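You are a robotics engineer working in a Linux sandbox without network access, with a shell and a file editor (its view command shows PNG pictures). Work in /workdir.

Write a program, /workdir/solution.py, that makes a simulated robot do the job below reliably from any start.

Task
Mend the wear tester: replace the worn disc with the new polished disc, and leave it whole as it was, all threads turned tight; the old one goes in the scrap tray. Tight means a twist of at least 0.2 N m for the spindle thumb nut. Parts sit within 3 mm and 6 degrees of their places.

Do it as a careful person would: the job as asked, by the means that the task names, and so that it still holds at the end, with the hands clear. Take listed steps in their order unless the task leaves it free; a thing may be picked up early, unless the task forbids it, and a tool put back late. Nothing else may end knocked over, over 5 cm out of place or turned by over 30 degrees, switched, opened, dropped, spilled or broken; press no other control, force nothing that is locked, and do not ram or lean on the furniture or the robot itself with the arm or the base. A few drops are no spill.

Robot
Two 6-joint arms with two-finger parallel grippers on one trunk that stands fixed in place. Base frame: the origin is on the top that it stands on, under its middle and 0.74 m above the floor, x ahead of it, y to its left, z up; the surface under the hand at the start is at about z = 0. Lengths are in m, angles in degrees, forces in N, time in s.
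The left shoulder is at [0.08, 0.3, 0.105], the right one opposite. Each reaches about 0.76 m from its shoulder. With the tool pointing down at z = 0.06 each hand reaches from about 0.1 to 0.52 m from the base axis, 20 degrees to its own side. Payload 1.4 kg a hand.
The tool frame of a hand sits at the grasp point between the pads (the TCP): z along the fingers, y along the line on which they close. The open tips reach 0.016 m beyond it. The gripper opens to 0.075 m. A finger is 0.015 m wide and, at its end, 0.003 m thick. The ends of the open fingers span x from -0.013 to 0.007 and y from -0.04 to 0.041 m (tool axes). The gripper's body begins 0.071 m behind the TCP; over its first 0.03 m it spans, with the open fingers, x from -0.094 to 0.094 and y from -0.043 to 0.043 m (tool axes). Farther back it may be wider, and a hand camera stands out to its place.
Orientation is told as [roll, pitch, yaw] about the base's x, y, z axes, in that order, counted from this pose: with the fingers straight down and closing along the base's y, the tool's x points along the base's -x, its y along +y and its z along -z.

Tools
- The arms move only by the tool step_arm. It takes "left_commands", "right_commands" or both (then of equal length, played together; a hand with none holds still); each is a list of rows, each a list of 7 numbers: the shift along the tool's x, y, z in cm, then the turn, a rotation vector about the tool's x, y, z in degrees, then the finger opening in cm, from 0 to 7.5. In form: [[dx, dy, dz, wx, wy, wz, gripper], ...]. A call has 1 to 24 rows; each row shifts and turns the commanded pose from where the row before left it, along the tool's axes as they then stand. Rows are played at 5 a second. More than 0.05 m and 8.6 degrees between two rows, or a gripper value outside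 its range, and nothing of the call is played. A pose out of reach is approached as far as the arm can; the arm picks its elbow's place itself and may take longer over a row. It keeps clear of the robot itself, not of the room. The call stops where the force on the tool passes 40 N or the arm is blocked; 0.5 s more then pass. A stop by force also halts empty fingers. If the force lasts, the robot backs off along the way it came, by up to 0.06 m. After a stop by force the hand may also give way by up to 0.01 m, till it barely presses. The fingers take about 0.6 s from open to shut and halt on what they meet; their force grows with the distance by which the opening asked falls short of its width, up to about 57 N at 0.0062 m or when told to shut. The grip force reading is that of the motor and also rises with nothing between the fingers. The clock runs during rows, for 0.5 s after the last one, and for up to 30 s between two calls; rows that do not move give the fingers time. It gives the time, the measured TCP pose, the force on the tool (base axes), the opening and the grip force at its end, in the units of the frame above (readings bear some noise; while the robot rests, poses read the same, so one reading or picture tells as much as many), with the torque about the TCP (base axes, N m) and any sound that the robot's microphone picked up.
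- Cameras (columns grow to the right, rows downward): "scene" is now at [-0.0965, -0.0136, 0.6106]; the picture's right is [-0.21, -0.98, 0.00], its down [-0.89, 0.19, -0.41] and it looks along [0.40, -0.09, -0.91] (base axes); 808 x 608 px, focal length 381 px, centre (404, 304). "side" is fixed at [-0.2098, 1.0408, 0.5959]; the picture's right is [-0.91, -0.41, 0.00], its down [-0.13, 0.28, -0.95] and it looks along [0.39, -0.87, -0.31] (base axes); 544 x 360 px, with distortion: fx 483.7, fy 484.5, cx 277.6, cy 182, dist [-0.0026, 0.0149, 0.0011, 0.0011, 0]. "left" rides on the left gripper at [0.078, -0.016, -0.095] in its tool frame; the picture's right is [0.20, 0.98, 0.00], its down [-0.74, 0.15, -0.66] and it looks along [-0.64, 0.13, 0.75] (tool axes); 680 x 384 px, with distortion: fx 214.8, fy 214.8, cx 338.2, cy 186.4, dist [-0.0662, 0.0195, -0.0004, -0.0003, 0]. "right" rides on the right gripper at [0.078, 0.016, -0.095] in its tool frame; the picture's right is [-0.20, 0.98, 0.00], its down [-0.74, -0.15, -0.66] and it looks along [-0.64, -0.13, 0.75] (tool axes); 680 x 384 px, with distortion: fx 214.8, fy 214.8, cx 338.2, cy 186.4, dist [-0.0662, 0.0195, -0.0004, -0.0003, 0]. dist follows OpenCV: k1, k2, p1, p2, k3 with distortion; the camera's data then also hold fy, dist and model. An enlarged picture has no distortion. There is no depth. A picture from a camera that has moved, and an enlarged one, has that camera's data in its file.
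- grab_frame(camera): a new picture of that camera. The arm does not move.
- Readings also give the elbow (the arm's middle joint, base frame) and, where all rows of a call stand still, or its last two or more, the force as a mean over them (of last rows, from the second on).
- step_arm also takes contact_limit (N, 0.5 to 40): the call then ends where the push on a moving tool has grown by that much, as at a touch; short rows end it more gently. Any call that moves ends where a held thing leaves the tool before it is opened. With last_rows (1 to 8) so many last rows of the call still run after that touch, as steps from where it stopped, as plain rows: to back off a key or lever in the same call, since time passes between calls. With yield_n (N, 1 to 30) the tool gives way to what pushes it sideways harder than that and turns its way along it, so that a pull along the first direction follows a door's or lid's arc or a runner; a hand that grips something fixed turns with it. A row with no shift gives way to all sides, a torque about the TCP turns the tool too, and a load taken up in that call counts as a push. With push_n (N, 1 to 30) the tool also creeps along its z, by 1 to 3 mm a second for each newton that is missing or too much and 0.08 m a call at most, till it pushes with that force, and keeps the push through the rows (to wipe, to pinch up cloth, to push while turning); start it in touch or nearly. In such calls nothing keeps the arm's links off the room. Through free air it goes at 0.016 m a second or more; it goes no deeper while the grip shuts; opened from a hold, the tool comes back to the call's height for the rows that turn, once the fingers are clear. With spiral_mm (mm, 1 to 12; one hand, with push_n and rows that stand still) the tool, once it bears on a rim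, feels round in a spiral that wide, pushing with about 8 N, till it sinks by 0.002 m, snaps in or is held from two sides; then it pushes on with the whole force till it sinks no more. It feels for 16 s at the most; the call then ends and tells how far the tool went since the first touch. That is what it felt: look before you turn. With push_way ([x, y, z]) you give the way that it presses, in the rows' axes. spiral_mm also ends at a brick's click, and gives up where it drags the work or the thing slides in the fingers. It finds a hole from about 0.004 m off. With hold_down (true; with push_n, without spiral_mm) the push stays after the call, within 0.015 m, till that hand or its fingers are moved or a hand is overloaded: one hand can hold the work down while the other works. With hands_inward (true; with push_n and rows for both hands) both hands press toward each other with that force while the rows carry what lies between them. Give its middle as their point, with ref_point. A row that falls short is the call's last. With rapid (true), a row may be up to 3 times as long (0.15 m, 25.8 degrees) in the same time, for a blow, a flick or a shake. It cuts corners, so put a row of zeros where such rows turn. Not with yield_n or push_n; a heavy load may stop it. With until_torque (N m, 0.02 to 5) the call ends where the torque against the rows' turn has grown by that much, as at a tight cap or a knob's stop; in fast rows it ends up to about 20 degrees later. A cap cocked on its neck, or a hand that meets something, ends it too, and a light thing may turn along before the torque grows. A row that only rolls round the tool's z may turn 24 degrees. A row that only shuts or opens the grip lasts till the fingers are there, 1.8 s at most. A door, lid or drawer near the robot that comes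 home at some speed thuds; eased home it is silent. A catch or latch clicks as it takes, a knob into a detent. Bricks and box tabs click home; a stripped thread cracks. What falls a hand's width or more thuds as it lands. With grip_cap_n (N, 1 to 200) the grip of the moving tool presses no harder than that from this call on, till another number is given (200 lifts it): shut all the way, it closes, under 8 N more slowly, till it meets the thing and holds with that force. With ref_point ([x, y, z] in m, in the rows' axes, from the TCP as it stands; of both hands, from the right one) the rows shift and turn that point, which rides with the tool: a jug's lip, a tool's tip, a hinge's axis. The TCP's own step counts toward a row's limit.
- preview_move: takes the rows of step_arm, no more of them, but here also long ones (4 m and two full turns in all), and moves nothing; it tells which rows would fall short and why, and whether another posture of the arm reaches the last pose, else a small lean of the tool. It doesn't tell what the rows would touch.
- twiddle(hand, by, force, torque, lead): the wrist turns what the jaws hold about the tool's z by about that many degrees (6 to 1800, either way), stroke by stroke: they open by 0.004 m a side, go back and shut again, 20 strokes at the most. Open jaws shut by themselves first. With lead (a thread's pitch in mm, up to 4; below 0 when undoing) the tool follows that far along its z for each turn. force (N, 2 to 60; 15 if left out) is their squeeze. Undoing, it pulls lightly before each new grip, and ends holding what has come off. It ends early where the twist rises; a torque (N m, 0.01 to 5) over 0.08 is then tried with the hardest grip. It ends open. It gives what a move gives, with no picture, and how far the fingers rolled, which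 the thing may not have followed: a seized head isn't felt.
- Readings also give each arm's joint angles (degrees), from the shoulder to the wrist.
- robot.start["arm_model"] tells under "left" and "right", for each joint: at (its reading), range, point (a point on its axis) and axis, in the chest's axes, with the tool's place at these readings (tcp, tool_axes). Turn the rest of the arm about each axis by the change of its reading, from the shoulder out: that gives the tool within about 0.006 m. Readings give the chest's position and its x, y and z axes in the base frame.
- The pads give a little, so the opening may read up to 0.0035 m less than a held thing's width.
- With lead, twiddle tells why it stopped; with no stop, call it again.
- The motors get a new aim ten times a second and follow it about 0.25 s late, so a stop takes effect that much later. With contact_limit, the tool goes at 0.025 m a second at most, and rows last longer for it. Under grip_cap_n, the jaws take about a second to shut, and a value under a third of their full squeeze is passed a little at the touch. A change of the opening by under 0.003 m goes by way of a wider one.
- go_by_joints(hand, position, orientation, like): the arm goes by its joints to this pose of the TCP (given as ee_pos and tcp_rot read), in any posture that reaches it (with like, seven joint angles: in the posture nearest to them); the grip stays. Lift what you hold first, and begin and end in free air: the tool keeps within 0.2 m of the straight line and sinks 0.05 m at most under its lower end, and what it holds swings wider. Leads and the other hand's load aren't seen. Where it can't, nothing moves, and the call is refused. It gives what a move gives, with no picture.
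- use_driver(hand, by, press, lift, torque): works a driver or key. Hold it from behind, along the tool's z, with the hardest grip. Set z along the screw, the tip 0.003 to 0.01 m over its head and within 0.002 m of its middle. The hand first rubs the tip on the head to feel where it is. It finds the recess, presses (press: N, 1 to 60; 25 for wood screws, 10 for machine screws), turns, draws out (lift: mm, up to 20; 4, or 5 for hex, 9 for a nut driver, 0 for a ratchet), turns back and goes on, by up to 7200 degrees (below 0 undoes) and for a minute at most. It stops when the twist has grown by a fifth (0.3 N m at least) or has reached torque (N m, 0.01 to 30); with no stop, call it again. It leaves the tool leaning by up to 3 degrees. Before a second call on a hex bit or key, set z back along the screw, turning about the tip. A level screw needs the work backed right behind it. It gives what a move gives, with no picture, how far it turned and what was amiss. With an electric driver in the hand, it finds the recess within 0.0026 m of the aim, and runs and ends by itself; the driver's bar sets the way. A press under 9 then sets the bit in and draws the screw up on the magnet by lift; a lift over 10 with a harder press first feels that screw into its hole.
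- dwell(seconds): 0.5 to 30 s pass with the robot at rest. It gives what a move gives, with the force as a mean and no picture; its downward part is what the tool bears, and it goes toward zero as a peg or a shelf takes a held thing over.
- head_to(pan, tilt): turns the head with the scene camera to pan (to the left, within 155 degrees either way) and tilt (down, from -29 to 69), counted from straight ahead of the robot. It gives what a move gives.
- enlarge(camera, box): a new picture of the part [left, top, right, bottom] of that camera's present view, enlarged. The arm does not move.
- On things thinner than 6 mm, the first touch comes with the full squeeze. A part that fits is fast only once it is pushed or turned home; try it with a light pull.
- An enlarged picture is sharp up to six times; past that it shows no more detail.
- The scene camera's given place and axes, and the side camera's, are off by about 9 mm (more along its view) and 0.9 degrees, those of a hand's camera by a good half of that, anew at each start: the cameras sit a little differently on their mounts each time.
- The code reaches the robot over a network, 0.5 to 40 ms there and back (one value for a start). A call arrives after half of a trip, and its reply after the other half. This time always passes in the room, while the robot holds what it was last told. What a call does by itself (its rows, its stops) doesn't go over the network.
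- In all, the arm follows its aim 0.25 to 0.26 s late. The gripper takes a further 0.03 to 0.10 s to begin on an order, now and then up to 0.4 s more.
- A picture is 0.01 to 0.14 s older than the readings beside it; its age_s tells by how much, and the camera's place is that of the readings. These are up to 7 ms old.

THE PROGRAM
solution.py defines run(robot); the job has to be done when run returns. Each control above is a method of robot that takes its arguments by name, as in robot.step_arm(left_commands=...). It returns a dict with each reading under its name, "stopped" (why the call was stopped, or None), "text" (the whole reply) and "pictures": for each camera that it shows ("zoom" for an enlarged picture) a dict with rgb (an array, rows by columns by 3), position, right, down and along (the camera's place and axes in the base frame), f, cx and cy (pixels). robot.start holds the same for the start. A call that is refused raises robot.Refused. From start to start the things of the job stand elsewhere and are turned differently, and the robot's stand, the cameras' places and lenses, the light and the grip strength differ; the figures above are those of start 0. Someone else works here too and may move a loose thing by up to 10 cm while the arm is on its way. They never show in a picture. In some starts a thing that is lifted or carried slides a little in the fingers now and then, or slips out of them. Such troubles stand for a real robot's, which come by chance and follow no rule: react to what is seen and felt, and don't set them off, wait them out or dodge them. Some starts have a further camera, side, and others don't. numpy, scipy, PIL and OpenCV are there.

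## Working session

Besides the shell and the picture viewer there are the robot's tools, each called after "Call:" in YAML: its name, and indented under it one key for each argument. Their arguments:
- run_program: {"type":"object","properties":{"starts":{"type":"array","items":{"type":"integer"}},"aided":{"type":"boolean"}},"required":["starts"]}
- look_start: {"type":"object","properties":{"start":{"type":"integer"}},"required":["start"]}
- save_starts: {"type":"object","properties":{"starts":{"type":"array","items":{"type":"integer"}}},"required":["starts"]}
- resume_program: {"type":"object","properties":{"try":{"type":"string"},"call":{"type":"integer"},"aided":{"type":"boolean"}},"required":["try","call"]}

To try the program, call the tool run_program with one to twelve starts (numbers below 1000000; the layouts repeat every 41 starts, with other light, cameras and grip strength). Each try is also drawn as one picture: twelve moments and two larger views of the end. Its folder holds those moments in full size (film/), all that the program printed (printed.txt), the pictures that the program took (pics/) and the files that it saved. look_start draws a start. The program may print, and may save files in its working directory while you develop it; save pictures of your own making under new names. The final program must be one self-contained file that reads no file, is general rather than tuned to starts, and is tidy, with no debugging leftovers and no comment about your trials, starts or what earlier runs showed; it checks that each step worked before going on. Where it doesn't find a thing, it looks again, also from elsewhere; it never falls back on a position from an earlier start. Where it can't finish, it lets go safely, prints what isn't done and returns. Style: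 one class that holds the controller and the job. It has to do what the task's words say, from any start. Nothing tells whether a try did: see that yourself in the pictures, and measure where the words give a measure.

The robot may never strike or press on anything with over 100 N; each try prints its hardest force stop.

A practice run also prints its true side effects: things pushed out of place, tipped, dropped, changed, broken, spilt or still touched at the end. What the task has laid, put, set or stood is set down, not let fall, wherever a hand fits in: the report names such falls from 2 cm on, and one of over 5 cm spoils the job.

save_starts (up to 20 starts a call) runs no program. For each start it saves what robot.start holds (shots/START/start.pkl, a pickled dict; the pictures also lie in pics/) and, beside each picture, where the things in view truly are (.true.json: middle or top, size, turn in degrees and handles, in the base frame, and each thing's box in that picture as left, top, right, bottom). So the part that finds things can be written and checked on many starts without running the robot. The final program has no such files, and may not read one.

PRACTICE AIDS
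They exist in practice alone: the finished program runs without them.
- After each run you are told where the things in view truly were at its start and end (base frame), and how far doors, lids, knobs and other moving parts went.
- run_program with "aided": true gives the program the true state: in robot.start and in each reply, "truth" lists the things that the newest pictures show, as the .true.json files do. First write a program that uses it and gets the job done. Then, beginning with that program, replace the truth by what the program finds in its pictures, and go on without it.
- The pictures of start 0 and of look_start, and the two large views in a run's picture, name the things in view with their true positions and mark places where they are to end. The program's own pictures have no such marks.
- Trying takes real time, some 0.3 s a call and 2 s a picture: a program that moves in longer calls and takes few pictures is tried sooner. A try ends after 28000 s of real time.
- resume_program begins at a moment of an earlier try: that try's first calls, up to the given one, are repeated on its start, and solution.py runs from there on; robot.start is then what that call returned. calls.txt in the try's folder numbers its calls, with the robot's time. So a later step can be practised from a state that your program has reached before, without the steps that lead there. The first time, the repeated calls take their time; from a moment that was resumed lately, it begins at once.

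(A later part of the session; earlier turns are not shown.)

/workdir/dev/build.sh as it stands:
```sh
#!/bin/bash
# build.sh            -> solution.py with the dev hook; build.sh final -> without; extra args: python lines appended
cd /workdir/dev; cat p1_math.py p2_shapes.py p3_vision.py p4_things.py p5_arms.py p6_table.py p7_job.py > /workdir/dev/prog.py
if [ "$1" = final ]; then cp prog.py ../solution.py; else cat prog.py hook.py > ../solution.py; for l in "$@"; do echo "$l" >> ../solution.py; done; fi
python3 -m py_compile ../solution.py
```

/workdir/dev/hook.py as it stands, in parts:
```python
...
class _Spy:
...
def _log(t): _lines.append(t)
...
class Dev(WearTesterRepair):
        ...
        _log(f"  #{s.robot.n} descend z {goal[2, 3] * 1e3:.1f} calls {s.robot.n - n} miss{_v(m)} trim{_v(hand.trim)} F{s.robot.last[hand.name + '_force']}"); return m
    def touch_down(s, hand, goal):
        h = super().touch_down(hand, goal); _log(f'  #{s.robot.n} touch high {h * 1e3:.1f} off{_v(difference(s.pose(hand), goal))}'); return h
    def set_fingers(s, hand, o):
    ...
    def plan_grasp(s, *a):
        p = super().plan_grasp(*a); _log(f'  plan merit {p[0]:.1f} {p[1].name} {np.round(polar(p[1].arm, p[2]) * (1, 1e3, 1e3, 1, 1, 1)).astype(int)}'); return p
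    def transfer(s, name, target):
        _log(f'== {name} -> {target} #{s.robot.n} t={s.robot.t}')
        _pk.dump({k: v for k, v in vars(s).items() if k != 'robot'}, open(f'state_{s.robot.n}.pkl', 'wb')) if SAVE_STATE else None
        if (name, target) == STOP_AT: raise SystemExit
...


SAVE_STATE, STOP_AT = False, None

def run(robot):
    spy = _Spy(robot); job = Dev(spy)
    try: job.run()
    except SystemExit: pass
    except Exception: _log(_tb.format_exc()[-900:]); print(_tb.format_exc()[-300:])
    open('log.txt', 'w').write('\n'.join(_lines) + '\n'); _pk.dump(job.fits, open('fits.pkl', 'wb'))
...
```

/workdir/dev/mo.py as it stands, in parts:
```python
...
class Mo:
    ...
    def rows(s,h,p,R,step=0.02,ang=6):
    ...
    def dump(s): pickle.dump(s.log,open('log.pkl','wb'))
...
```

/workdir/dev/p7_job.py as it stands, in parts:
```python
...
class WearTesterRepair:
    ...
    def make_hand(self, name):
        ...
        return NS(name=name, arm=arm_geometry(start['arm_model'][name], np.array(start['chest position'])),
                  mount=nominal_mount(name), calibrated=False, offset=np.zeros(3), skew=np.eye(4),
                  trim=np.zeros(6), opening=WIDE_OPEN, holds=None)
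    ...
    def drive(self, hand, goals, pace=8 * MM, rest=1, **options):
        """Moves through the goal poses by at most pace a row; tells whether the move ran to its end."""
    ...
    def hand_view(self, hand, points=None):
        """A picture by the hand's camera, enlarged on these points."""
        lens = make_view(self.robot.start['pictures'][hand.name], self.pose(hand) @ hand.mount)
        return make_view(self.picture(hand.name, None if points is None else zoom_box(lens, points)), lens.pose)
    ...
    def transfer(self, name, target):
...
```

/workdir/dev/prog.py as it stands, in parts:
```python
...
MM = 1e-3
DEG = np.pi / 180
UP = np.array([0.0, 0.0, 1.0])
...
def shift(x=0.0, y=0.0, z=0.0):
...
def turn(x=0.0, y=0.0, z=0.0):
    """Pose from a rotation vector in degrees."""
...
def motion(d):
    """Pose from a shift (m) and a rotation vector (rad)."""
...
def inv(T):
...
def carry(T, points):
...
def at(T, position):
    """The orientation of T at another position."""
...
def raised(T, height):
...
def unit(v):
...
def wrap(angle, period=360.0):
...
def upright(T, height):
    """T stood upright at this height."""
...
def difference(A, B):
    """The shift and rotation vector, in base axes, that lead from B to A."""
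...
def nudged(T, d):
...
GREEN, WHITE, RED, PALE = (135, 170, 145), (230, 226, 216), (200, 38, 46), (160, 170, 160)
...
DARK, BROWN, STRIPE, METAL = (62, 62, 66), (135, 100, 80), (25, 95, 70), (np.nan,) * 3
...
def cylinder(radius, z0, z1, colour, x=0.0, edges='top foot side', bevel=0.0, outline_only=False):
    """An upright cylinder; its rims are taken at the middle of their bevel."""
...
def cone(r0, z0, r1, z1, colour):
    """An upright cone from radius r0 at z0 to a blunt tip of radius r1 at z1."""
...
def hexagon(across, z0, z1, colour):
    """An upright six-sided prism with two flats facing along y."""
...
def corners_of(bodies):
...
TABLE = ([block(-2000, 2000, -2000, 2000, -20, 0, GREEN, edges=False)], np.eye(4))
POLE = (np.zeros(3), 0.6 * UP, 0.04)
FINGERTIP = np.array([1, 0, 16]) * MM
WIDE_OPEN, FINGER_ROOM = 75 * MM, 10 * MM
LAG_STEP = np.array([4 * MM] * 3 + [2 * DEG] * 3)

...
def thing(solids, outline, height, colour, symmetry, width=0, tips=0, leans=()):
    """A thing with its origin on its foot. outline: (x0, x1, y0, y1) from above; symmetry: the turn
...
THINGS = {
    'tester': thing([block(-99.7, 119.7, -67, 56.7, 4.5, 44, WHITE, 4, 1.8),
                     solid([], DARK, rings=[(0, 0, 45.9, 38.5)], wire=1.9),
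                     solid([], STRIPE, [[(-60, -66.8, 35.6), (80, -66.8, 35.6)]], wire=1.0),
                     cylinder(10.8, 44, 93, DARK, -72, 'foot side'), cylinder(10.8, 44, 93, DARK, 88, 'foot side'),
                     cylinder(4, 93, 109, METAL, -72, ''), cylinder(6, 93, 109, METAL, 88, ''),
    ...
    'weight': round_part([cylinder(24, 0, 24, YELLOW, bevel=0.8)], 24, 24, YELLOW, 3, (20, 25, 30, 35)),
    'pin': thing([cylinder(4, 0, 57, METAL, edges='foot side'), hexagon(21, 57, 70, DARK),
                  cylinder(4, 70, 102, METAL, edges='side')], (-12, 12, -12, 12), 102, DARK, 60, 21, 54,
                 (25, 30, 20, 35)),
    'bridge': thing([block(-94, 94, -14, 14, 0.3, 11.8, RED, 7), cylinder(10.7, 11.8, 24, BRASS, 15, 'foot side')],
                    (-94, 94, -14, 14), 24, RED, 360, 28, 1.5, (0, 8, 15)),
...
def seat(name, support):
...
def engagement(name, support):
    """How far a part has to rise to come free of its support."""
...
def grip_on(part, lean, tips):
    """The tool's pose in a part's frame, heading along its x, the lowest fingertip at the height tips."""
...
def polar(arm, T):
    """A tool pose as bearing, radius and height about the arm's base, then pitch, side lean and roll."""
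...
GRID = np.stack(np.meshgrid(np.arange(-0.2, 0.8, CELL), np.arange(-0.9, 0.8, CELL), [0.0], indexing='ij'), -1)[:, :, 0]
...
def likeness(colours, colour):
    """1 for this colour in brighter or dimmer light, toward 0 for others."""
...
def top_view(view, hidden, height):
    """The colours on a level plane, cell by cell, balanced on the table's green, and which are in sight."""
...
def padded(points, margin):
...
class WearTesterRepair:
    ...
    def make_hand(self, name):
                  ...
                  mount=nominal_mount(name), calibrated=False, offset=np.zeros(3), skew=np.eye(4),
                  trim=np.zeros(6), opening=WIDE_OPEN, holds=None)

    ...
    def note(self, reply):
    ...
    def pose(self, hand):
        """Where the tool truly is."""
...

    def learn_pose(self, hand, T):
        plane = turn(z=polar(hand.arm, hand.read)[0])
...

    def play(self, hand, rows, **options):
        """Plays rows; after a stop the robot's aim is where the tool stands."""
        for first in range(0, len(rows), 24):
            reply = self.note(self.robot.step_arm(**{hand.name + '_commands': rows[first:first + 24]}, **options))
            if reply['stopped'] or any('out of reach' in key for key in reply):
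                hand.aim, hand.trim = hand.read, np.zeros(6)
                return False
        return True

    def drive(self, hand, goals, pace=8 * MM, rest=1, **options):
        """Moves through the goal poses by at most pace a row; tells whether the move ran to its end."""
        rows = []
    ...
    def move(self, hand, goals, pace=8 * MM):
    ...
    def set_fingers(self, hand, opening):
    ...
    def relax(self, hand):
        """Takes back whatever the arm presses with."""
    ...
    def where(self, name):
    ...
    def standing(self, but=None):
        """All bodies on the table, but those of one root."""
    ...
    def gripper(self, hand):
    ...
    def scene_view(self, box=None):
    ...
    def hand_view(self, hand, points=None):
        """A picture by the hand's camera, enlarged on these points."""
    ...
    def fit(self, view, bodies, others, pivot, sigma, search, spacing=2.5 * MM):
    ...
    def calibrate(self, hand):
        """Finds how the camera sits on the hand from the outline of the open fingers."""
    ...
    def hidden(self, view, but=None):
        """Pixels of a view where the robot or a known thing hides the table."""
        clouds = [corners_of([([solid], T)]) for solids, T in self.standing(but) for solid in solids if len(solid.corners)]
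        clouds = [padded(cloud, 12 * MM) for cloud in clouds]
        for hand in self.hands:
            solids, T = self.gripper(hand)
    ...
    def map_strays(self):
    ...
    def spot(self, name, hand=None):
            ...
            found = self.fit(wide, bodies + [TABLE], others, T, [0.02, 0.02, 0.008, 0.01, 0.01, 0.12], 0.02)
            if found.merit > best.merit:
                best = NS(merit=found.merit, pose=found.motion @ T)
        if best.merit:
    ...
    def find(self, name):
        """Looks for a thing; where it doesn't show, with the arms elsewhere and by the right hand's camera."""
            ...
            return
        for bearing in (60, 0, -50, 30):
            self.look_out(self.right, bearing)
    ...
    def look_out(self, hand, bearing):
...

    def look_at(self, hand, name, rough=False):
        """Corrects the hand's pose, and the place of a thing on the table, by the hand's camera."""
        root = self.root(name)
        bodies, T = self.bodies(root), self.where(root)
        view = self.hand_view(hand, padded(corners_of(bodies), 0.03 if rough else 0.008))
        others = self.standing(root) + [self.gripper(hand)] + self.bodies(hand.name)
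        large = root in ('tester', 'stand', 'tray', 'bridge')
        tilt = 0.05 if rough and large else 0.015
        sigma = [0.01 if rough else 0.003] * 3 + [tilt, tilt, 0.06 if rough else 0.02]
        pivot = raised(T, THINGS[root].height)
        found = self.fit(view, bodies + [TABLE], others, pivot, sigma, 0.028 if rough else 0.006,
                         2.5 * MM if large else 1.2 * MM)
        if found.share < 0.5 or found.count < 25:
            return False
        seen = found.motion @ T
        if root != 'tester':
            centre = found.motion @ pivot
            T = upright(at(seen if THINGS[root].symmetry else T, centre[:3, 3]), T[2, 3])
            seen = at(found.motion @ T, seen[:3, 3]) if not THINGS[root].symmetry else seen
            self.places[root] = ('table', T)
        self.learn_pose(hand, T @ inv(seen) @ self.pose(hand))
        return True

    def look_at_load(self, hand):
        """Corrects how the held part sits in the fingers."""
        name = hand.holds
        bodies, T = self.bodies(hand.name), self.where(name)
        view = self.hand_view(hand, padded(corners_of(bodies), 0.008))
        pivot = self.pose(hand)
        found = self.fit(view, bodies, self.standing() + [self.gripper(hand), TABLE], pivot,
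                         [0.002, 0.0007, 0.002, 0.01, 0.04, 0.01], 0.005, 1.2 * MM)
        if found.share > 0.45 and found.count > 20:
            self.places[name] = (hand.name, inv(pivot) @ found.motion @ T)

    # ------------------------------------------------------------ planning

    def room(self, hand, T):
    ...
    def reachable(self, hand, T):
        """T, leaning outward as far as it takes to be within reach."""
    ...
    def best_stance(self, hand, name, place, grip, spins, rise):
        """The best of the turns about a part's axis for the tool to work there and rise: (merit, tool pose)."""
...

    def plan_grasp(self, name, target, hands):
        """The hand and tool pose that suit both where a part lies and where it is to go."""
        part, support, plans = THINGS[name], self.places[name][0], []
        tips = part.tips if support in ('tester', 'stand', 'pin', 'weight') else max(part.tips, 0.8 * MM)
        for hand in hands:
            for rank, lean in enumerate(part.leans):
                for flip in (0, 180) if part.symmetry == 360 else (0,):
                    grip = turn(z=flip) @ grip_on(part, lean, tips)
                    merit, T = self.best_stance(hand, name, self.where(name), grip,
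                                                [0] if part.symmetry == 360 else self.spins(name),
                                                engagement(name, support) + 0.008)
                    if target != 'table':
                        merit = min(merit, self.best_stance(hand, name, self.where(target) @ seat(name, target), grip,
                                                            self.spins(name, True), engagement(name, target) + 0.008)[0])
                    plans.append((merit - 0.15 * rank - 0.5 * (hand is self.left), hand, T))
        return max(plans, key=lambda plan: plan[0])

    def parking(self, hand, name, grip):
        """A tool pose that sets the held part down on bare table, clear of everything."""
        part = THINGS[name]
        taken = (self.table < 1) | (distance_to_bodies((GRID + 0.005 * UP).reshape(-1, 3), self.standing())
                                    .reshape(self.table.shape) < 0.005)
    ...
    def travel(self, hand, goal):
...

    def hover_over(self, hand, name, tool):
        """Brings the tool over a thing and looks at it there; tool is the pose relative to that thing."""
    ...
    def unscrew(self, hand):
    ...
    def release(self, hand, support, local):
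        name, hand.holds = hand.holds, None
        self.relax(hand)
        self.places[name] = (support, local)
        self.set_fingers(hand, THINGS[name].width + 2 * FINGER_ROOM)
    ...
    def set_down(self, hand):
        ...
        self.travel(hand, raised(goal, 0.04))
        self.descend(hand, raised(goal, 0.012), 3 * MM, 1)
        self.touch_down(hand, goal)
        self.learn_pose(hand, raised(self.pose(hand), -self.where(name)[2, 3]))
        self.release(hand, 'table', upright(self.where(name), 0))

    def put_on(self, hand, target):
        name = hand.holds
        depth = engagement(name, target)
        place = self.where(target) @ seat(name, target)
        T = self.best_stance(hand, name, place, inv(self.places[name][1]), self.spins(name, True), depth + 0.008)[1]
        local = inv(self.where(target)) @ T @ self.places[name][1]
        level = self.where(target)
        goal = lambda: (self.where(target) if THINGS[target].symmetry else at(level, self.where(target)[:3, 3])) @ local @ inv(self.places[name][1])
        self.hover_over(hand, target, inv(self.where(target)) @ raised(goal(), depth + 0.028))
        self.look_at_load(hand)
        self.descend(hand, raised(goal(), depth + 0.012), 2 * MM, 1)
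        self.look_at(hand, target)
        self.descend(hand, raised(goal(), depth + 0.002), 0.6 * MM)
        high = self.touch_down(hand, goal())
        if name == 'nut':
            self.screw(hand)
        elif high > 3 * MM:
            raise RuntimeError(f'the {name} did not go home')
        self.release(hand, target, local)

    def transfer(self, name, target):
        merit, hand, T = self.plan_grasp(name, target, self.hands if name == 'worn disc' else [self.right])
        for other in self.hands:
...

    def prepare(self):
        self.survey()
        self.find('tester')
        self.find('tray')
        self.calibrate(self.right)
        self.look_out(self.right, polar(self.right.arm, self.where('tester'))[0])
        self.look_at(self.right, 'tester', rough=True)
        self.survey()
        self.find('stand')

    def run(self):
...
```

View /workdir/dev/m.png

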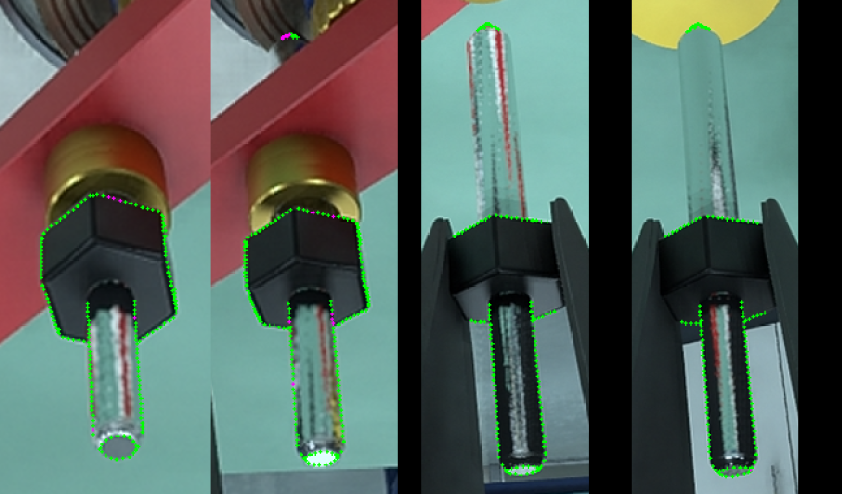

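```bash
cd /workdir/dev; python3 - <<'E'
import re
s=open('p4_things.py').read()
a=s.index("    'pin': thing("); b=s.index("    'bridge': thing(")
s=s[:a]+"""    'pin': thing([cone(4, 4.5, 0.8, 0, METAL), cylinder(4, 4.5, 58.6, METAL, edges=''), hexagon(21, 58.6, 69.8, DARK),
                  cylinder(3.9, 69.8, 100, METAL, edges='side'), cone(3.9, 100, 2.75, 102, METAL)],
                 (-12, 12, -12, 12), 102, DARK, 60, 21, 54, (20, 25, 30, 15, 35)),
"""+s[b:]
s=s.replace("0.6 * UP, 0.04)","0.6 * UP, 0.05)")
open('p4_things.py','w').write(s)

s=open('p7_job.py').read()
def swap(name,new):
    global s
    a=s.index('    def '+name+'('); m=re.search(r'\n    (def |# ----)|\n\ndef ',s[a+5:]); b=a+5+m.start()+1
    s=s[:a]+new.strip('\n')+'\n\n'*bool(new)+s[b:]
s=s.replace("trim=np.zeros(6), opening=WIDE_OPEN, holds=None)","errors={}, trim=np.zeros(6), opening=WIDE_OPEN, holds=None)")
swap('learn_pose','''
    def learn_pose(self, hand, T, near):
        """Notes that the tool truly is at T; the readings' error is remembered for the thing nearby."""
        plane = turn(z=polar(hand.arm, hand.read)[0])
        hand.offset = T[:3, 3] - hand.read[:3, 3]
        hand.skew = at(inv(plane) @ T @ inv(hand.read) @ plane, 0)
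        hand.errors[near] = hand.offset, hand.skew
''')
swap('play','''
    def play(self, hand, rows, **options):
        """Plays rows; after a stop the robot's aim is where the tool stands."""
        for first in range(0, len(rows), 24):
            reply = self.note(self.robot.step_arm(**{hand.name + '_commands': rows[first:first + 24]}, **options))
            if reply['stopped'] or any('out of reach' in key for key in reply):
                hand.trim = hand.trim * (1, 1, 0, 1, 1, 1) * ('contact_limit' in options)
                hand.aim = nudged(hand.read, hand.trim)
                return False
        return True
''')
swap('descend','''
    def descend(self, hand, goal, tolerance=1 * MM, tries=3):
        """Comes down on the goal and takes up the joints' lag, with a hop if need be."""
        for attempt in range(tries):
            hand.trim = np.clip(difference(hand.aim, hand.read), -MOST_LAG, MOST_LAG)
            self.move(hand, [raised(goal, 10 * MM)] * (attempt > 1) + [goal], 6 * MM)
            miss = difference(goal, self.pose(hand))
            if np.linalg.norm(miss * (1, 1, 0.7, 0.06, 0.06, 0.06)) < tolerance:
                break
        return miss
''')
swap('relax','')
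s=s.replace("        clouds = [padded(cloud, 12 * MM) for cloud in clouds]\n","        clouds = [padded(cloud, 12 * MM) for cloud in clouds] + [padded(np.array([POLE[0], 0.3 * UP]), 1.4 * POLE[2])]\n")
swap('survey','''
    def survey(self, hand=None):
        """Notes where the table is bare and where things other than the job's stand."""
        view = self.hand_view(hand) if hand else self.scene_view()
        colours, seen = top_view(view, self.hidden(view), 0.0)
        if hand:
            seen &= np.linalg.norm((GRID - self.pose(hand)[:3, 3])[..., :2], axis=-1) < 0.1
        bare = cv2.medianBlur(likeness(colours, GREEN).astype(np.float32), 3) > 0.3
        self.table[seen] = np.where(bare, 1, -1)[seen]
        self.map_strays()
''')
s=s.replace("            if found.merit > best.merit:\n","            if found.merit > best.merit and abs(found.d[2]) < 0.035:\n")
swap('look_at','''
    def look_at(self, hand, name, rough=False):
        """Corrects the hand's pose, and the place of a thing on the table, by the hand's camera."""
        root = self.root(name)
        bodies, T = self.bodies(root), self.where(root)
        view = self.hand_view(hand, padded(corners_of(bodies), 0.03 if rough else 0.008))
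        others = self.standing(root) + [self.gripper(hand)] + self.bodies(hand.name)
        large = not THINGS[root].width
        sigma = [0.003, 0.003, 0.002, 0.012, 0.012, 0.02]
        if rough:
            sigma = [0.01] * 3 + [0.05] * 3 if large else [0.01, 0.01, 0.004, 0.02, 0.02, 0.06]
        found = self.fit(view, bodies + [TABLE], others, raised(T, THINGS[root].height), sigma,
                         0.028 if rough else 0.006, 2.5 * MM if large else 1.2 * MM)
        if found.share < 0.5 or found.count < 25:
            return False
        seen = found.motion @ T
        if root != 'tester':
            T = upright(seen, T[2, 3])
            self.places[root] = ('table', T)
        self.learn_pose(hand, T @ inv(seen) @ self.pose(hand), root)
        if name == 'pin' != root and not rough:
            self.look_at_part(hand, name)
        return True

    def look_at_part(self, hand, name):
        """Corrects how a part sits on its support."""
        T, support = self.where(name), self.places[name][0]
        bodies = [(THINGS[name].solids, T)]
        view = self.hand_view(hand, padded(corners_of(bodies), 0.008))
        others = [body for body in self.standing() if body[0] is not THINGS[name].solids]
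        others += [self.gripper(hand), TABLE] + self.bodies(hand.name)
        found = self.fit(view, bodies, others, raised(T, engagement(name, support) - 0.012),
                         [0.0006, 0.0006, 0.001, 0.03, 0.03, 0.2], 0.005, 1.2 * MM)
        if found.share > 0.45 and found.count > 20:
            self.places[name] = (support, inv(self.where(support)) @ found.motion @ T)
''')
swap('spins','''
    def spins(self, name, support):
        """The turns about its axis that a part may have on a support."""
        return np.arange(0, 360, THINGS[name].symmetry if THINGS[name].symmetry and support == 'tester' else 10)
''')
swap('plan_grasp','''
    def plan_grasp(self, name, target, hands):
        """The hand, and the tool's pose on a part, that suit both where it lies and where it is to go."""
        part, support, plans = THINGS[name], self.places[name][0], []
        tips = part.tips if support in THINGS else max(part.tips, 0.8 * MM)
        place = upright(self.where(name), self.where(name)[2, 3])
        for hand in hands:
            for rank, lean in enumerate(part.leans):
                for flip in (0, 180) if part.symmetry == 360 else (0,):
                    grip = turn(z=flip) @ grip_on(part, lean, tips)
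                    merit, T = self.best_stance(hand, name, place, grip, np.arange(0, 360, part.symmetry or 10),
                                                engagement(name, support) + 0.008)
                    if target != 'table':
                        merit = min(merit, self.stance_on(hand, name, target, grip)[0])
                    plans.append((merit - 0.15 * rank - 0.5 * (hand is self.left), hand, inv(self.where(name)) @ T))
        return max(plans, key=lambda plan: plan[0])

    def stance_on(self, hand, name, target, grip):
        return self.best_stance(hand, name, self.where(target) @ seat(name, target), grip, self.spins(name, target),
                                engagement(name, target) + 0.008)
''')
swap('hover_over','''
    def hover_over(self, hand, name, goal):
        """Brings the tool to a pose over a thing and makes sure that the thing is there."""
        root = self.root(name)
        hand.offset, hand.skew = hand.errors.get(root, (hand.offset, hand.skew))
        self.travel(hand, self.reachable(hand, goal))
        if not self.look_at(hand, name, rough=True):
            self.places[root] = ('lost', self.where(root))
            raise RuntimeError(f'the {root} is not where it was')
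''')
swap('pick','''
    def pick(self, hand, name, grasp):
        part, support = THINGS[name], self.places[name][0]
        tips = carry(grasp, FINGERTIP)[2]
        hand.opening = min(part.width + 2 * FINGER_ROOM, WIDE_OPEN)
        self.hover_over(hand, name, raised(self.where(name) @ grasp, max(engagement(name, support), part.height) - tips + 0.025))
        self.descend(hand, self.reachable(hand, raised(self.where(name) @ grasp, min(part.height - tips + 0.006, 0.022))), tries=1)
        self.look_at(hand, name)
        self.descend(hand, self.where(name) @ grasp, 1.2 * MM)
        self.set_fingers(hand, 0.0)
        if abs(hand.gap - part.width + 0.5 * MM) > 4 * MM:
            raise RuntimeError(f'the fingers did not close on the {name}')
        grip = inv(self.pose(hand)) @ self.where(name)
        if (name, support) == ('nut', 'tester'):
            self.unscrew(hand)
        self.places[name], hand.holds = (hand.name, centred(grip, part)), name
        clear = raised(self.pose(hand), engagement(name, support) + 0.008)
        self.move(hand, [clear, self.reachable(hand, raised(clear, 0.018))], 6 * MM)
        self.look_at_load(hand)
''')
s=s.replace("        self.relax(hand)\n","")
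s=s.replace("-self.where(name)[2, 3]))","-self.where(name)[2, 3]), name)").replace("self.descend(hand, raised(goal, 0.012), 3 * MM, 1)","self.descend(hand, raised(goal, 0.012), tries=1)")
swap('put_on','''
    def put_on(self, hand, target):
        name = hand.holds
        depth = engagement(name, target)
        T = self.stance_on(hand, name, target, inv(self.places[name][1]))[1]
        local = inv(self.where(target)) @ T @ self.places[name][1]

        def goal(height=0.0):
            return self.where(target) @ raised(local, height) @ inv(self.places[name][1])

        self.hover_over(hand, target, goal(depth + 0.028))
        self.look_at_load(hand)
        self.descend(hand, goal(depth + 0.012), tries=1)
        self.look_at(hand, target)
        self.descend(hand, goal(depth + 0.002))
        high = self.touch_down(hand, goal())
        if name == 'nut':
            self.screw(hand)
        elif high > 3 * MM:
            raise RuntimeError(f'the {name} did not go home')
        self.release(hand, target, local)
''')
swap('prepare','''
    def prepare(self):
        self.survey()
        self.calibrate(self.right)
        for name in ('tester', 'tray', 'stand'):
            self.find(name)
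        self.look_out(self.right, polar(self.right.arm, self.where('tester'))[0])
        self.look_at(self.right, 'tester', rough=True)
        self.survey()
''')
s=s.replace("for bearing in (60, 0, -50, 30):","for bearing in (45, 0, -50, 80):")
open('p7_job.py','w').write(s)
s=open('p4_things.py').read()
s=s.replace("LAG_STEP = np.array([4 * MM] * 3 + [2 * DEG] * 3)","MOST_LAG = np.array([15 * MM] * 3 + [4 * DEG] * 3)")
s+='''

def centred(grip, part):
    """A part's pose in the tool frame once the fingers have pushed it to their middle and squared it."""
    X = grip @ shift(z=carry(inv(grip), [0, 0, 0])[2])
    X = motion([0, 0, 0, *np.cross(X[:3, 2], unit(X[:3, 2] * (1, 0, 1)))]) @ at(X, 0)
    if part.symmetry:
        X = X @ turn(z=-wrap(np.arctan2(-X[1, 0], X[1, 1]) / -DEG, min(part.symmetry, 180)))
    height = carry(inv(grip), [0, 0, 0])[2]
    return at(X, carry(grip, height * UP) * (1, 0, 1)) @ shift(z=-height)
'''
open('p4_things.py','w').write(s)
E
./build.sh "STOP_AT=('washer','table')"; python3 - <<'E'
from prog import *
for n in('pin','bridge'):
  for base in (0,180,60):
    g=inv(turn(z=base)@grip_on(THINGS[n],20,.01)); g2=shift(.001,.002,0)@turn(1,0,3)@g; c=centred(g2,THINGS[n]); print(np.round(difference(c,g)*[1e3,1e3,1e3,57,57,57],2))
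E
```

```text
[ 1.01  0.   -0.   -0.   -0.    0.  ]
[ 1.01  0.   -0.   -0.   -0.    0.  ]
[ 1.01  0.   -0.   -0.   -0.    0.  ]
[ 1.01  0.   -0.   -0.   -0.    0.  ]
[ 1.01  0.   -0.   -0.   -0.    0.  ]
[  1.01   0.    -0.   -20.41  -0.   -56.09]
```

Call:
run_program:
  starts: [9]
  aided: true

```text
start 9: the program ran to its end; ended at 61 s after 43 calls; force stops 0; side effects: wear pin is still touched; picture: runs/009_start9/film.png
truly, at the start (base frame, m): wear tester base middle [0.264, -0.103, 0.055], turned -43.0 degrees; polished disc middle [0.338, -0.317, 0.02], turned -95.0 degrees; clamp washer middle [0.26, -0.093, 0.07], turned -43.0 degrees; pin bridge middle [0.266, -0.098, 0.105], turned -43.0 degrees; wear pin middle [0.277, -0.109, 0.117], turned -43.0 degrees; pin weight middle [0.277, -0.109, 0.148], turned -43.0 degrees; spindle thumb nut middle [0.26, -0.093, 0.081], turned -43.0 degrees; worn disc middle [0.26, -0.093, 0.062], turned -43.0 degrees; scrap tray floor top [0.336, 0.168, 0.004], turned -88.0 degrees; disc stand middle [0.338, -0.317, 0.012], turned -95.0 degrees; scrap tray middle [0.336, 0.168, 0.014], turned -88.0 degrees; leaflet middle [0.525, -0.438, 0.133], turned -85.0 degrees
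truly, at the end (base frame, m): wear tester base middle [0.264, -0.103, 0.055], turned -43.0 degrees; polished disc middle [0.338, -0.317, 0.02], turned -95.0 degrees; clamp washer middle [0.26, -0.093, 0.07], turned -43.0 degrees; pin bridge middle [0.265, -0.099, 0.105], turned -43.0 degrees; wear pin middle [0.325, -0.477, 0.069], turned -91.0 degrees; pin weight middle [0.326, -0.478, 0.012], turned -120.0 degrees; spindle thumb nut middle [0.26, -0.093, 0.081], turned -43.0 degrees; worn disc middle [0.26, -0.093, 0.062], turned -43.0 degrees; scrap tray floor top [0.336, 0.168, 0.004], turned -88.0 degrees; disc stand middle [0.338, -0.317, 0.012], turned -95.0 degrees; scrap tray middle [0.336, 0.168, 0.014], turned -88.0 degrees; leaflet middle [0.525, -0.438, 0.133], turned -85.0 degrees; purple exposure panel middle [0.308, -0.893, 0.068], turned -90.0 degrees; yellow exposure panel middle [0.236, -0.893, 0.068], turned -90.0 degrees
fer(name, target)
           ~~~~~~~~~~~~~~~~^^^^^^^^^^^^^^
  File "solution.py", line 1151, in transfer
    self.put_on(hand, target)
    ~~~~~~~~~~~^^^^^^^^^^^^^^
  File "solution.py", line 1135, in put_on
    raise RuntimeError(f'the {name} did not go home')
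RuntimeError: the pin did not go home

calls 43 t 60.8 cpu 10
```

```bash
cd /workdir; cat > dev/lg.sh <<'E'
#!/bin/bash
# lg.sh run [from-regex]
d=$(ls -d /workdir/runs/$1* | head -1)
sed -E "s/STOP stopped in row ([0-9]+) \((right|left) hand\): the force on the tool changed by as much as was asked; the commanded pose now lies on the row's line, as far along as the tool got \{\}/TOUCH row \1/; s/, 'TABLE'//; s/ merit 0\.[0-9]+//; s/step_arm \{'contact_limit'/{lim/" $d/log.txt | awk -v p="${2:-.}" '$0~p{f=1} f' | grep -v '^    \|^  File' | cut -c1-${W:-420}
E
chmod +x dev/lg.sh; dev/lg.sh 009 '== pin'
```

```text
== pin -> weight #25 t=33.0
  plan merit 8.5 right [102 303  71 -15 -13 -40]
  #27 travel right [ 42 297 208 -18  -9 -24] cpu 0.2
  #28 fit14 look_at ['tester'] d[1.8 -0.3 -0.1|0.1 -0.0 -0.0] share 0.77 n 578
  #29 descend z 159.4 calls 1 miss[-0.7 -1.8 -1.0|-0.3 -0.3 0.0] trim[2.9 1.3 -5.5|-0.6 -2.0 0.0] F[1.5, -0.1, 1.2]
  #30 fit15 look_at ['tester'] d[-1.5 1.0 -0.2|0.1 -0.2 0.0] share 0.78 n 536
  #31 fit16 look_at_part ['pin'] d[0.3 0.3 -0.9|1.0 0.7 -0.0] share 0.87 n 129
  #32 descend z 136.5 calls 1 miss[0.1 -0.4 0.3|0.2 0.5 0.0] trim[2.2 -0.4 -6.6|-0.9 -2.3 0.0] F[1.3, 1.3, 0.6]
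  #33 fingers 0 gap 19.9 force 58.8 F[0.5, 0.2, -0.2]
  #35 fit17 look_at_load ['pin'] d[0.6 0.0 -0.8|0.5 -1.0 -0.2] share 0.99 n 108
  #36 travel right [-30 307 123 -19   1   0] cpu 0.3
  #37 fit18 look_at ['weight'] d[-0.2 -1.5 1.7|0.0 -1.2 -0.0] share 0.95 n 193
  #38 fit19 look_at_load ['pin'] d[-0.1 -0.0 0.1|-0.1 0.0 0.0] share 0.99 n 108
  #39 descend z 106.7 calls 1 miss[1.2 -0.3 1.2|-0.5 0.1 0.0] trim[3.9 -2.3 0.4|-1.1 -2.3 0.0] F[1.2, -1.0, 0.5]
  #40 fit20 look_at ['weight'] d[0.4 0.1 -0.7|0.0 -0.1 -0.0] share 0.92 n 188
  #42 descend z 96.7 calls 2 miss[0.1 -0.3 -0.9|0.3 0.2 -0.0] trim[5.3 -2.8 0.4|-1.1 -2.1 -0.0] F[1.9, -0.2, -0.1]
  #43 {lim: 6} TOUCH row 10 F[-0.9, 0.9, 0.6] M[0.02, 0.07, 0.02] gap 0.0199
  #43 touch high 16.2 off[0.2 -0.9 16.2|-0.6 -0.5 -0.0]
Traceback (most recent call last):
RuntimeError: the pin did not go home
```

```bash
cd /workdir; ls runs/009_start9/film | tr '\n' ' '; dev/lg.sh 009 '== weight' | head -16; rm -f dev/m.png; python3 dev/sf.py 009 16 17 20 -s 0.7
```

```text
00_0s.png 01_0s.png 02_4s.png 03_4s.png 04_9s.png 05_15s.png 06_26s.png 07_31s.png 08_39s.png 09_45s.png 10_61s.png 11_61s.png == weight -> table #11 t=8.6
  plan merit 8.6 right [101 302  20 -20  -4 -11]
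  #12 travel right [ 42 296 208 -20   2   5] cpu 0.0
  #13 fit11 look_at ['tester'] d[-1.1 -0.8 0.4|-0.1 -0.0 -0.0] share 0.86 n 576
  #14 descend z 178.4 calls 1 miss[-1.8 -0.6 1.0|0.2 -0.2 0.1] trim[1.1 1.2 -2.3|0.1 0.1 0.3] F[0.9, 1.6, 1.7]
  #15 fit12 look_at ['tester'] d[-0.6 0.4 0.4|0.2 0.0 0.1] share 0.83 n 632
  #16 descend z 156.4 calls 1 miss[-0.0 0.0 1.2|-0.2 0.1 -0.2] trim[-0.7 0.7 -1.3|0.2 -0.1 0.4] F[1.6, 1.4, 1.4]
  #17 fingers 0 gap 47.7 force 58.9 F[0.5, -0.4, -0.1]
  #19 fit13 look_at_load ['weight'] d[0.4 0.2 0.3|0.2 -0.4 -0.1] share 0.89 n 176
  #21 travel right [-30 306  60 -20   0   0] cpu 0.3
  #22 descend z 31.7 calls 1 miss[1.3 0.3 0.2|-0.2 -0.2 0.0] trim[7.0 -2.9 4.4|-0.8 -1.7 -0.0] F[-0.3, -0.6, -2.8]
  #23 {lim: 6} TOUCH row 10 F[0.2, 0.6, 0.7] M[-0.07, 0.09, -0.02] gap 0.0477
  #23 touch high 0.2 off[0.1 -1.3 0.2|0.0 -0.1 -0.1]
  #24 fingers 68 gap 67.8 force 0.0 F[-0.1, -0.1, 0.1]
== pin -> weight #25 t=33.0
  plan merit 8.5 right [102 303  71 -15 -13 -40]
```

View /workdir/dev/m.png

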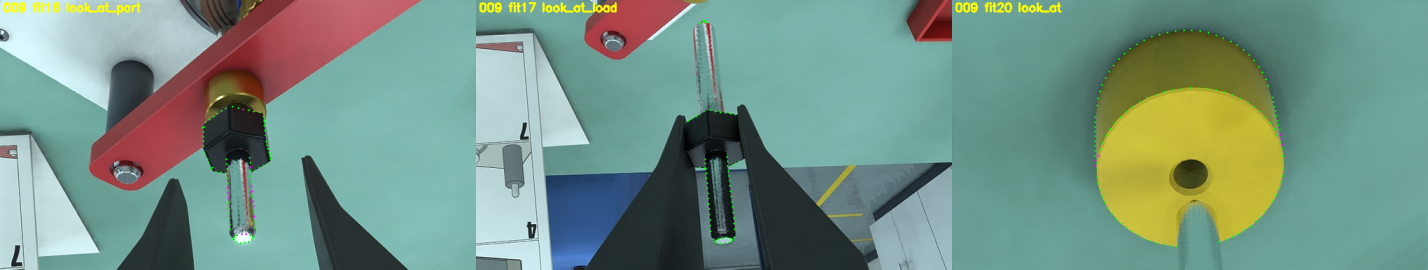

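```bash
cd /workdir/dev; cat > ed.py <<'E'
import re
class Ed:
    def __init__(s,f): s.f='/workdir/dev/'+f; s.s=open(s.f).read()
    def swap(s,name,new):
        a=s.s.index('    def '+name+'('); m=re.search(r'\n    (def |# ----)|\n\ndef ',s.s[a+5:]); b=a+5+m.start()+1
        s.s=s.s[:a]+(new.strip('\n')+'\n\n' if new else '')+s.s[b:]; return s.w()
    def fn(s,name,new):
        a=s.s.index('\ndef '+name+'(')+1; m=re.search(r'\n\n\n',s.s[a:]); b=a+m.start()+3 if m else len(s.s)
        s.s=s.s[:a]+(new.strip('\n')+('\n\n\n' if m else '\n') if new else '')+s.s[b:]; return s.w()
    def rep(s,a,b):
        assert s.s.count(a)==1,(s.s.count(a),a); s.s=s.s.replace(a,b); return s.w()
    def w(s): open(s.f,'w').write(s.s); return s
E
python3 - <<'E'
from ed import Ed
j=Ed('p7_job.py')
j.rep("mount=nominal_mount(name), calibrated=False,","lens=start['pictures'][name], mount=nominal_mount(name), calibrated=False,")
j.rep("self.robot.start['pictures'][hand.name]","hand.lens")
j.swap('touch_down','''
    def touch_down(self, hand, goal, force=6):
        """Lowers the load until it bears on something; gives its height over the goal."""
        self.drive(hand, [raised(goal, -0.006 - force * MM)], 3 * MM, contact_limit=force)
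        return self.pose(hand)[2, 3] - goal[2, 3]
''')
j.rep("high = self.touch_down(hand, goal())","high = self.touch_down(hand, goal(), 14)")
j.swap('run','''
    def run(self, steps=STEPS):
        if 'stand' not in self.places:
            self.prepare()
        for name, target in steps:
            self.transfer(name, target)
''')
h=Ed('hook.py')
h.rep("""    def touch_down(s, hand, goal):
        h = super().touch_down(hand, goal);""","""    def touch_down(s, hand, goal, *a):
        h = super().touch_down(hand, goal, *a);""")
h.rep("""        _pk.dump({k: v for k, v in vars(s).items() if k != 'robot'}, open(f'state_{s.robot.n}.pkl', 'wb')) if SAVE_STATE else None""",
"""        _pk.dump(({k: v for k, v in vars(s).items() if k != 'robot'}, STEPS.index((name, target))), open(f'state_{s.robot.n}.pkl', 'wb'))""")
h.rep("SAVE_STATE, STOP_AT = False, None","RESUME, STOP_AT = None, None")
h.rep("""    spy = _Spy(robot); job = Dev(spy)
    try: job.run()""","""    spy = _Spy(robot); k = 0
    if RESUME:
        job = Dev.__new__(Dev); st, k = _pk.load(open(RESUME, 'rb')); vars(job).update(st); job.robot = spy; spy.n = int(RESUME.split('_')[-1][:-4])
    else: job = Dev(spy)
    try: job.run(STEPS[k:])""")
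h.rep("print(_tb.format_exc()[-300:])","print(_tb.format_exc().splitlines()[-1])")
h.rep("p = super().plan_grasp(*a); _log(f'  plan merit {p[0]:.1f} {p[1].name} {np.round(polar(p[1].arm, p[2])","p = super().plan_grasp(*a); _log(f'  plan merit {p[0]:.1f} {p[1].name} {np.round(polar(p[1].arm, s.where(a[0]) @ p[2])")
E
./build.sh "STOP_AT=('washer','table')"
```

```text
(no output)
```

Call:
run_program:
  starts: [9]
  aided: true

```text
start 9: the program ran to its end; ended at 61 s after 44 calls; force stops 0; side effects: wear pin is still touched; picture: runs/010_start9/film.png
truly, at the start (base frame, m): wear tester base middle [0.264, -0.103, 0.055], turned -43.0 degrees; polished disc middle [0.338, -0.317, 0.02], turned -95.0 degrees; clamp washer middle [0.26, -0.093, 0.07], turned -43.0 degrees; pin bridge middle [0.266, -0.098, 0.105], turned -43.0 degrees; wear pin middle [0.277, -0.109, 0.117], turned -43.0 degrees; pin weight middle [0.277, -0.109, 0.148], turned -43.0 degrees; spindle thumb nut middle [0.26, -0.093, 0.081], turned -43.0 degrees; worn disc middle [0.26, -0.093, 0.062], turned -43.0 degrees; scrap tray floor top [0.336, 0.168, 0.004], turned -88.0 degrees; disc stand middle [0.338, -0.317, 0.012], turned -95.0 degrees; scrap tray middle [0.336, 0.168, 0.014], turned -88.0 degrees; leaflet middle [0.525, -0.438, 0.133], turned -85.0 degrees
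truly, at the end (base frame, m): wear tester base middle [0.264, -0.103, 0.055], turned -43.0 degrees; polished disc middle [0.338, -0.317, 0.02], turned -95.0 degrees; clamp washer middle [0.26, -0.093, 0.07], turned -43.0 degrees; pin bridge middle [0.266, -0.099, 0.105], turned -43.0 degrees; wear pin middle [0.323, -0.475, 0.07], turned -91.0 degrees; pin weight middle [0.326, -0.477, 0.012], turned -121.0 degrees; spindle thumb nut middle [0.26, -0.093, 0.081], turned -43.0 degrees; worn disc middle [0.26, -0.093, 0.062], turned -43.0 degrees; scrap tray floor top [0.336, 0.168, 0.004], turned -88.0 degrees; disc stand middle [0.338, -0.317, 0.012], turned -95.0 degrees; scrap tray middle [0.336, 0.168, 0.014], turned -88.0 degrees; leaflet middle [0.525, -0.438, 0.133], turned -85.0 degrees; purple exposure panel middle [0.308, -0.893, 0.068], turned -90.0 degrees; yellow exposure panel middle [0.236, -0.893, 0.068], turned -90.0 degrees
RuntimeError: the pin did not go home
calls 44 t 60.8 cpu 9
```

```bash
cd /workdir; W=600 dev/lg.sh 010 '#42 desc'
```

```text
(no output)
```

```bash
cd /workdir; W=600 dev/lg.sh 010 '== pin' | tail -12; rm -f dev/m.png; python3 - <<'E'
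from PIL import Image
import glob
f=sorted(glob.glob('runs/010_start9/film/*'))[-2:]; ims=[Image.open(x) for x in f]; print([i.size for i in ims])
i=Image.open('runs/010_start9/film.png'); print(i.size); w,h=i.size; i.crop((0,h*55//100,w,h)).save('dev/m.png')
E
```

```text
  #36 fit17 look_at_load ['pin'] d[0.4 -0.1 -0.7|-0.4 -1.3 0.1] share 0.98 n 106
  #37 travel right [-30 306 123 -19  -1   0] cpu 0.3
  #38 fit18 look_at ['weight'] d[1.8 -1.5 1.6|0.1 -1.2 -0.0] share 0.95 n 194
  #39 fit19 look_at_load ['pin'] d[-0.3 -0.1 0.3|-0.1 1.1 0.0] share 1.00 n 109
  #40 descend z 106.8 calls 1 miss[1.1 -0.5 -0.2|-0.3 0.1 -0.4] trim[3.8 -2.5 1.4|-1.2 -2.3 -0.2] F[1.0, -1.0, 0.7]
  #41 fit20 look_at ['weight'] d[-0.8 0.2 -0.6|0.0 -0.1 -0.0] share 0.90 n 184
  #43 descend z 96.8 calls 2 miss[-0.3 0.2 1.2|0.1 0.2 -0.0] trim[4.8 -3.6 -2.6|-1.5 -1.9 -0.6] F[0.2, 0.5, 0.9]
  #44 {lim: 14} TOUCH row 10 F[-3.8, 2.3, -1.8] M[0.02, 0.05, -0.01] gap 0.0199
  #44 touch high 16.8 off[-1.0 -0.1 16.8|-0.6 -0.8 -0.1]
Traceback (most recent call last):
RuntimeError: the pin did not go home

[(640, 400), (640, 400)]
(1280, 1000)
```

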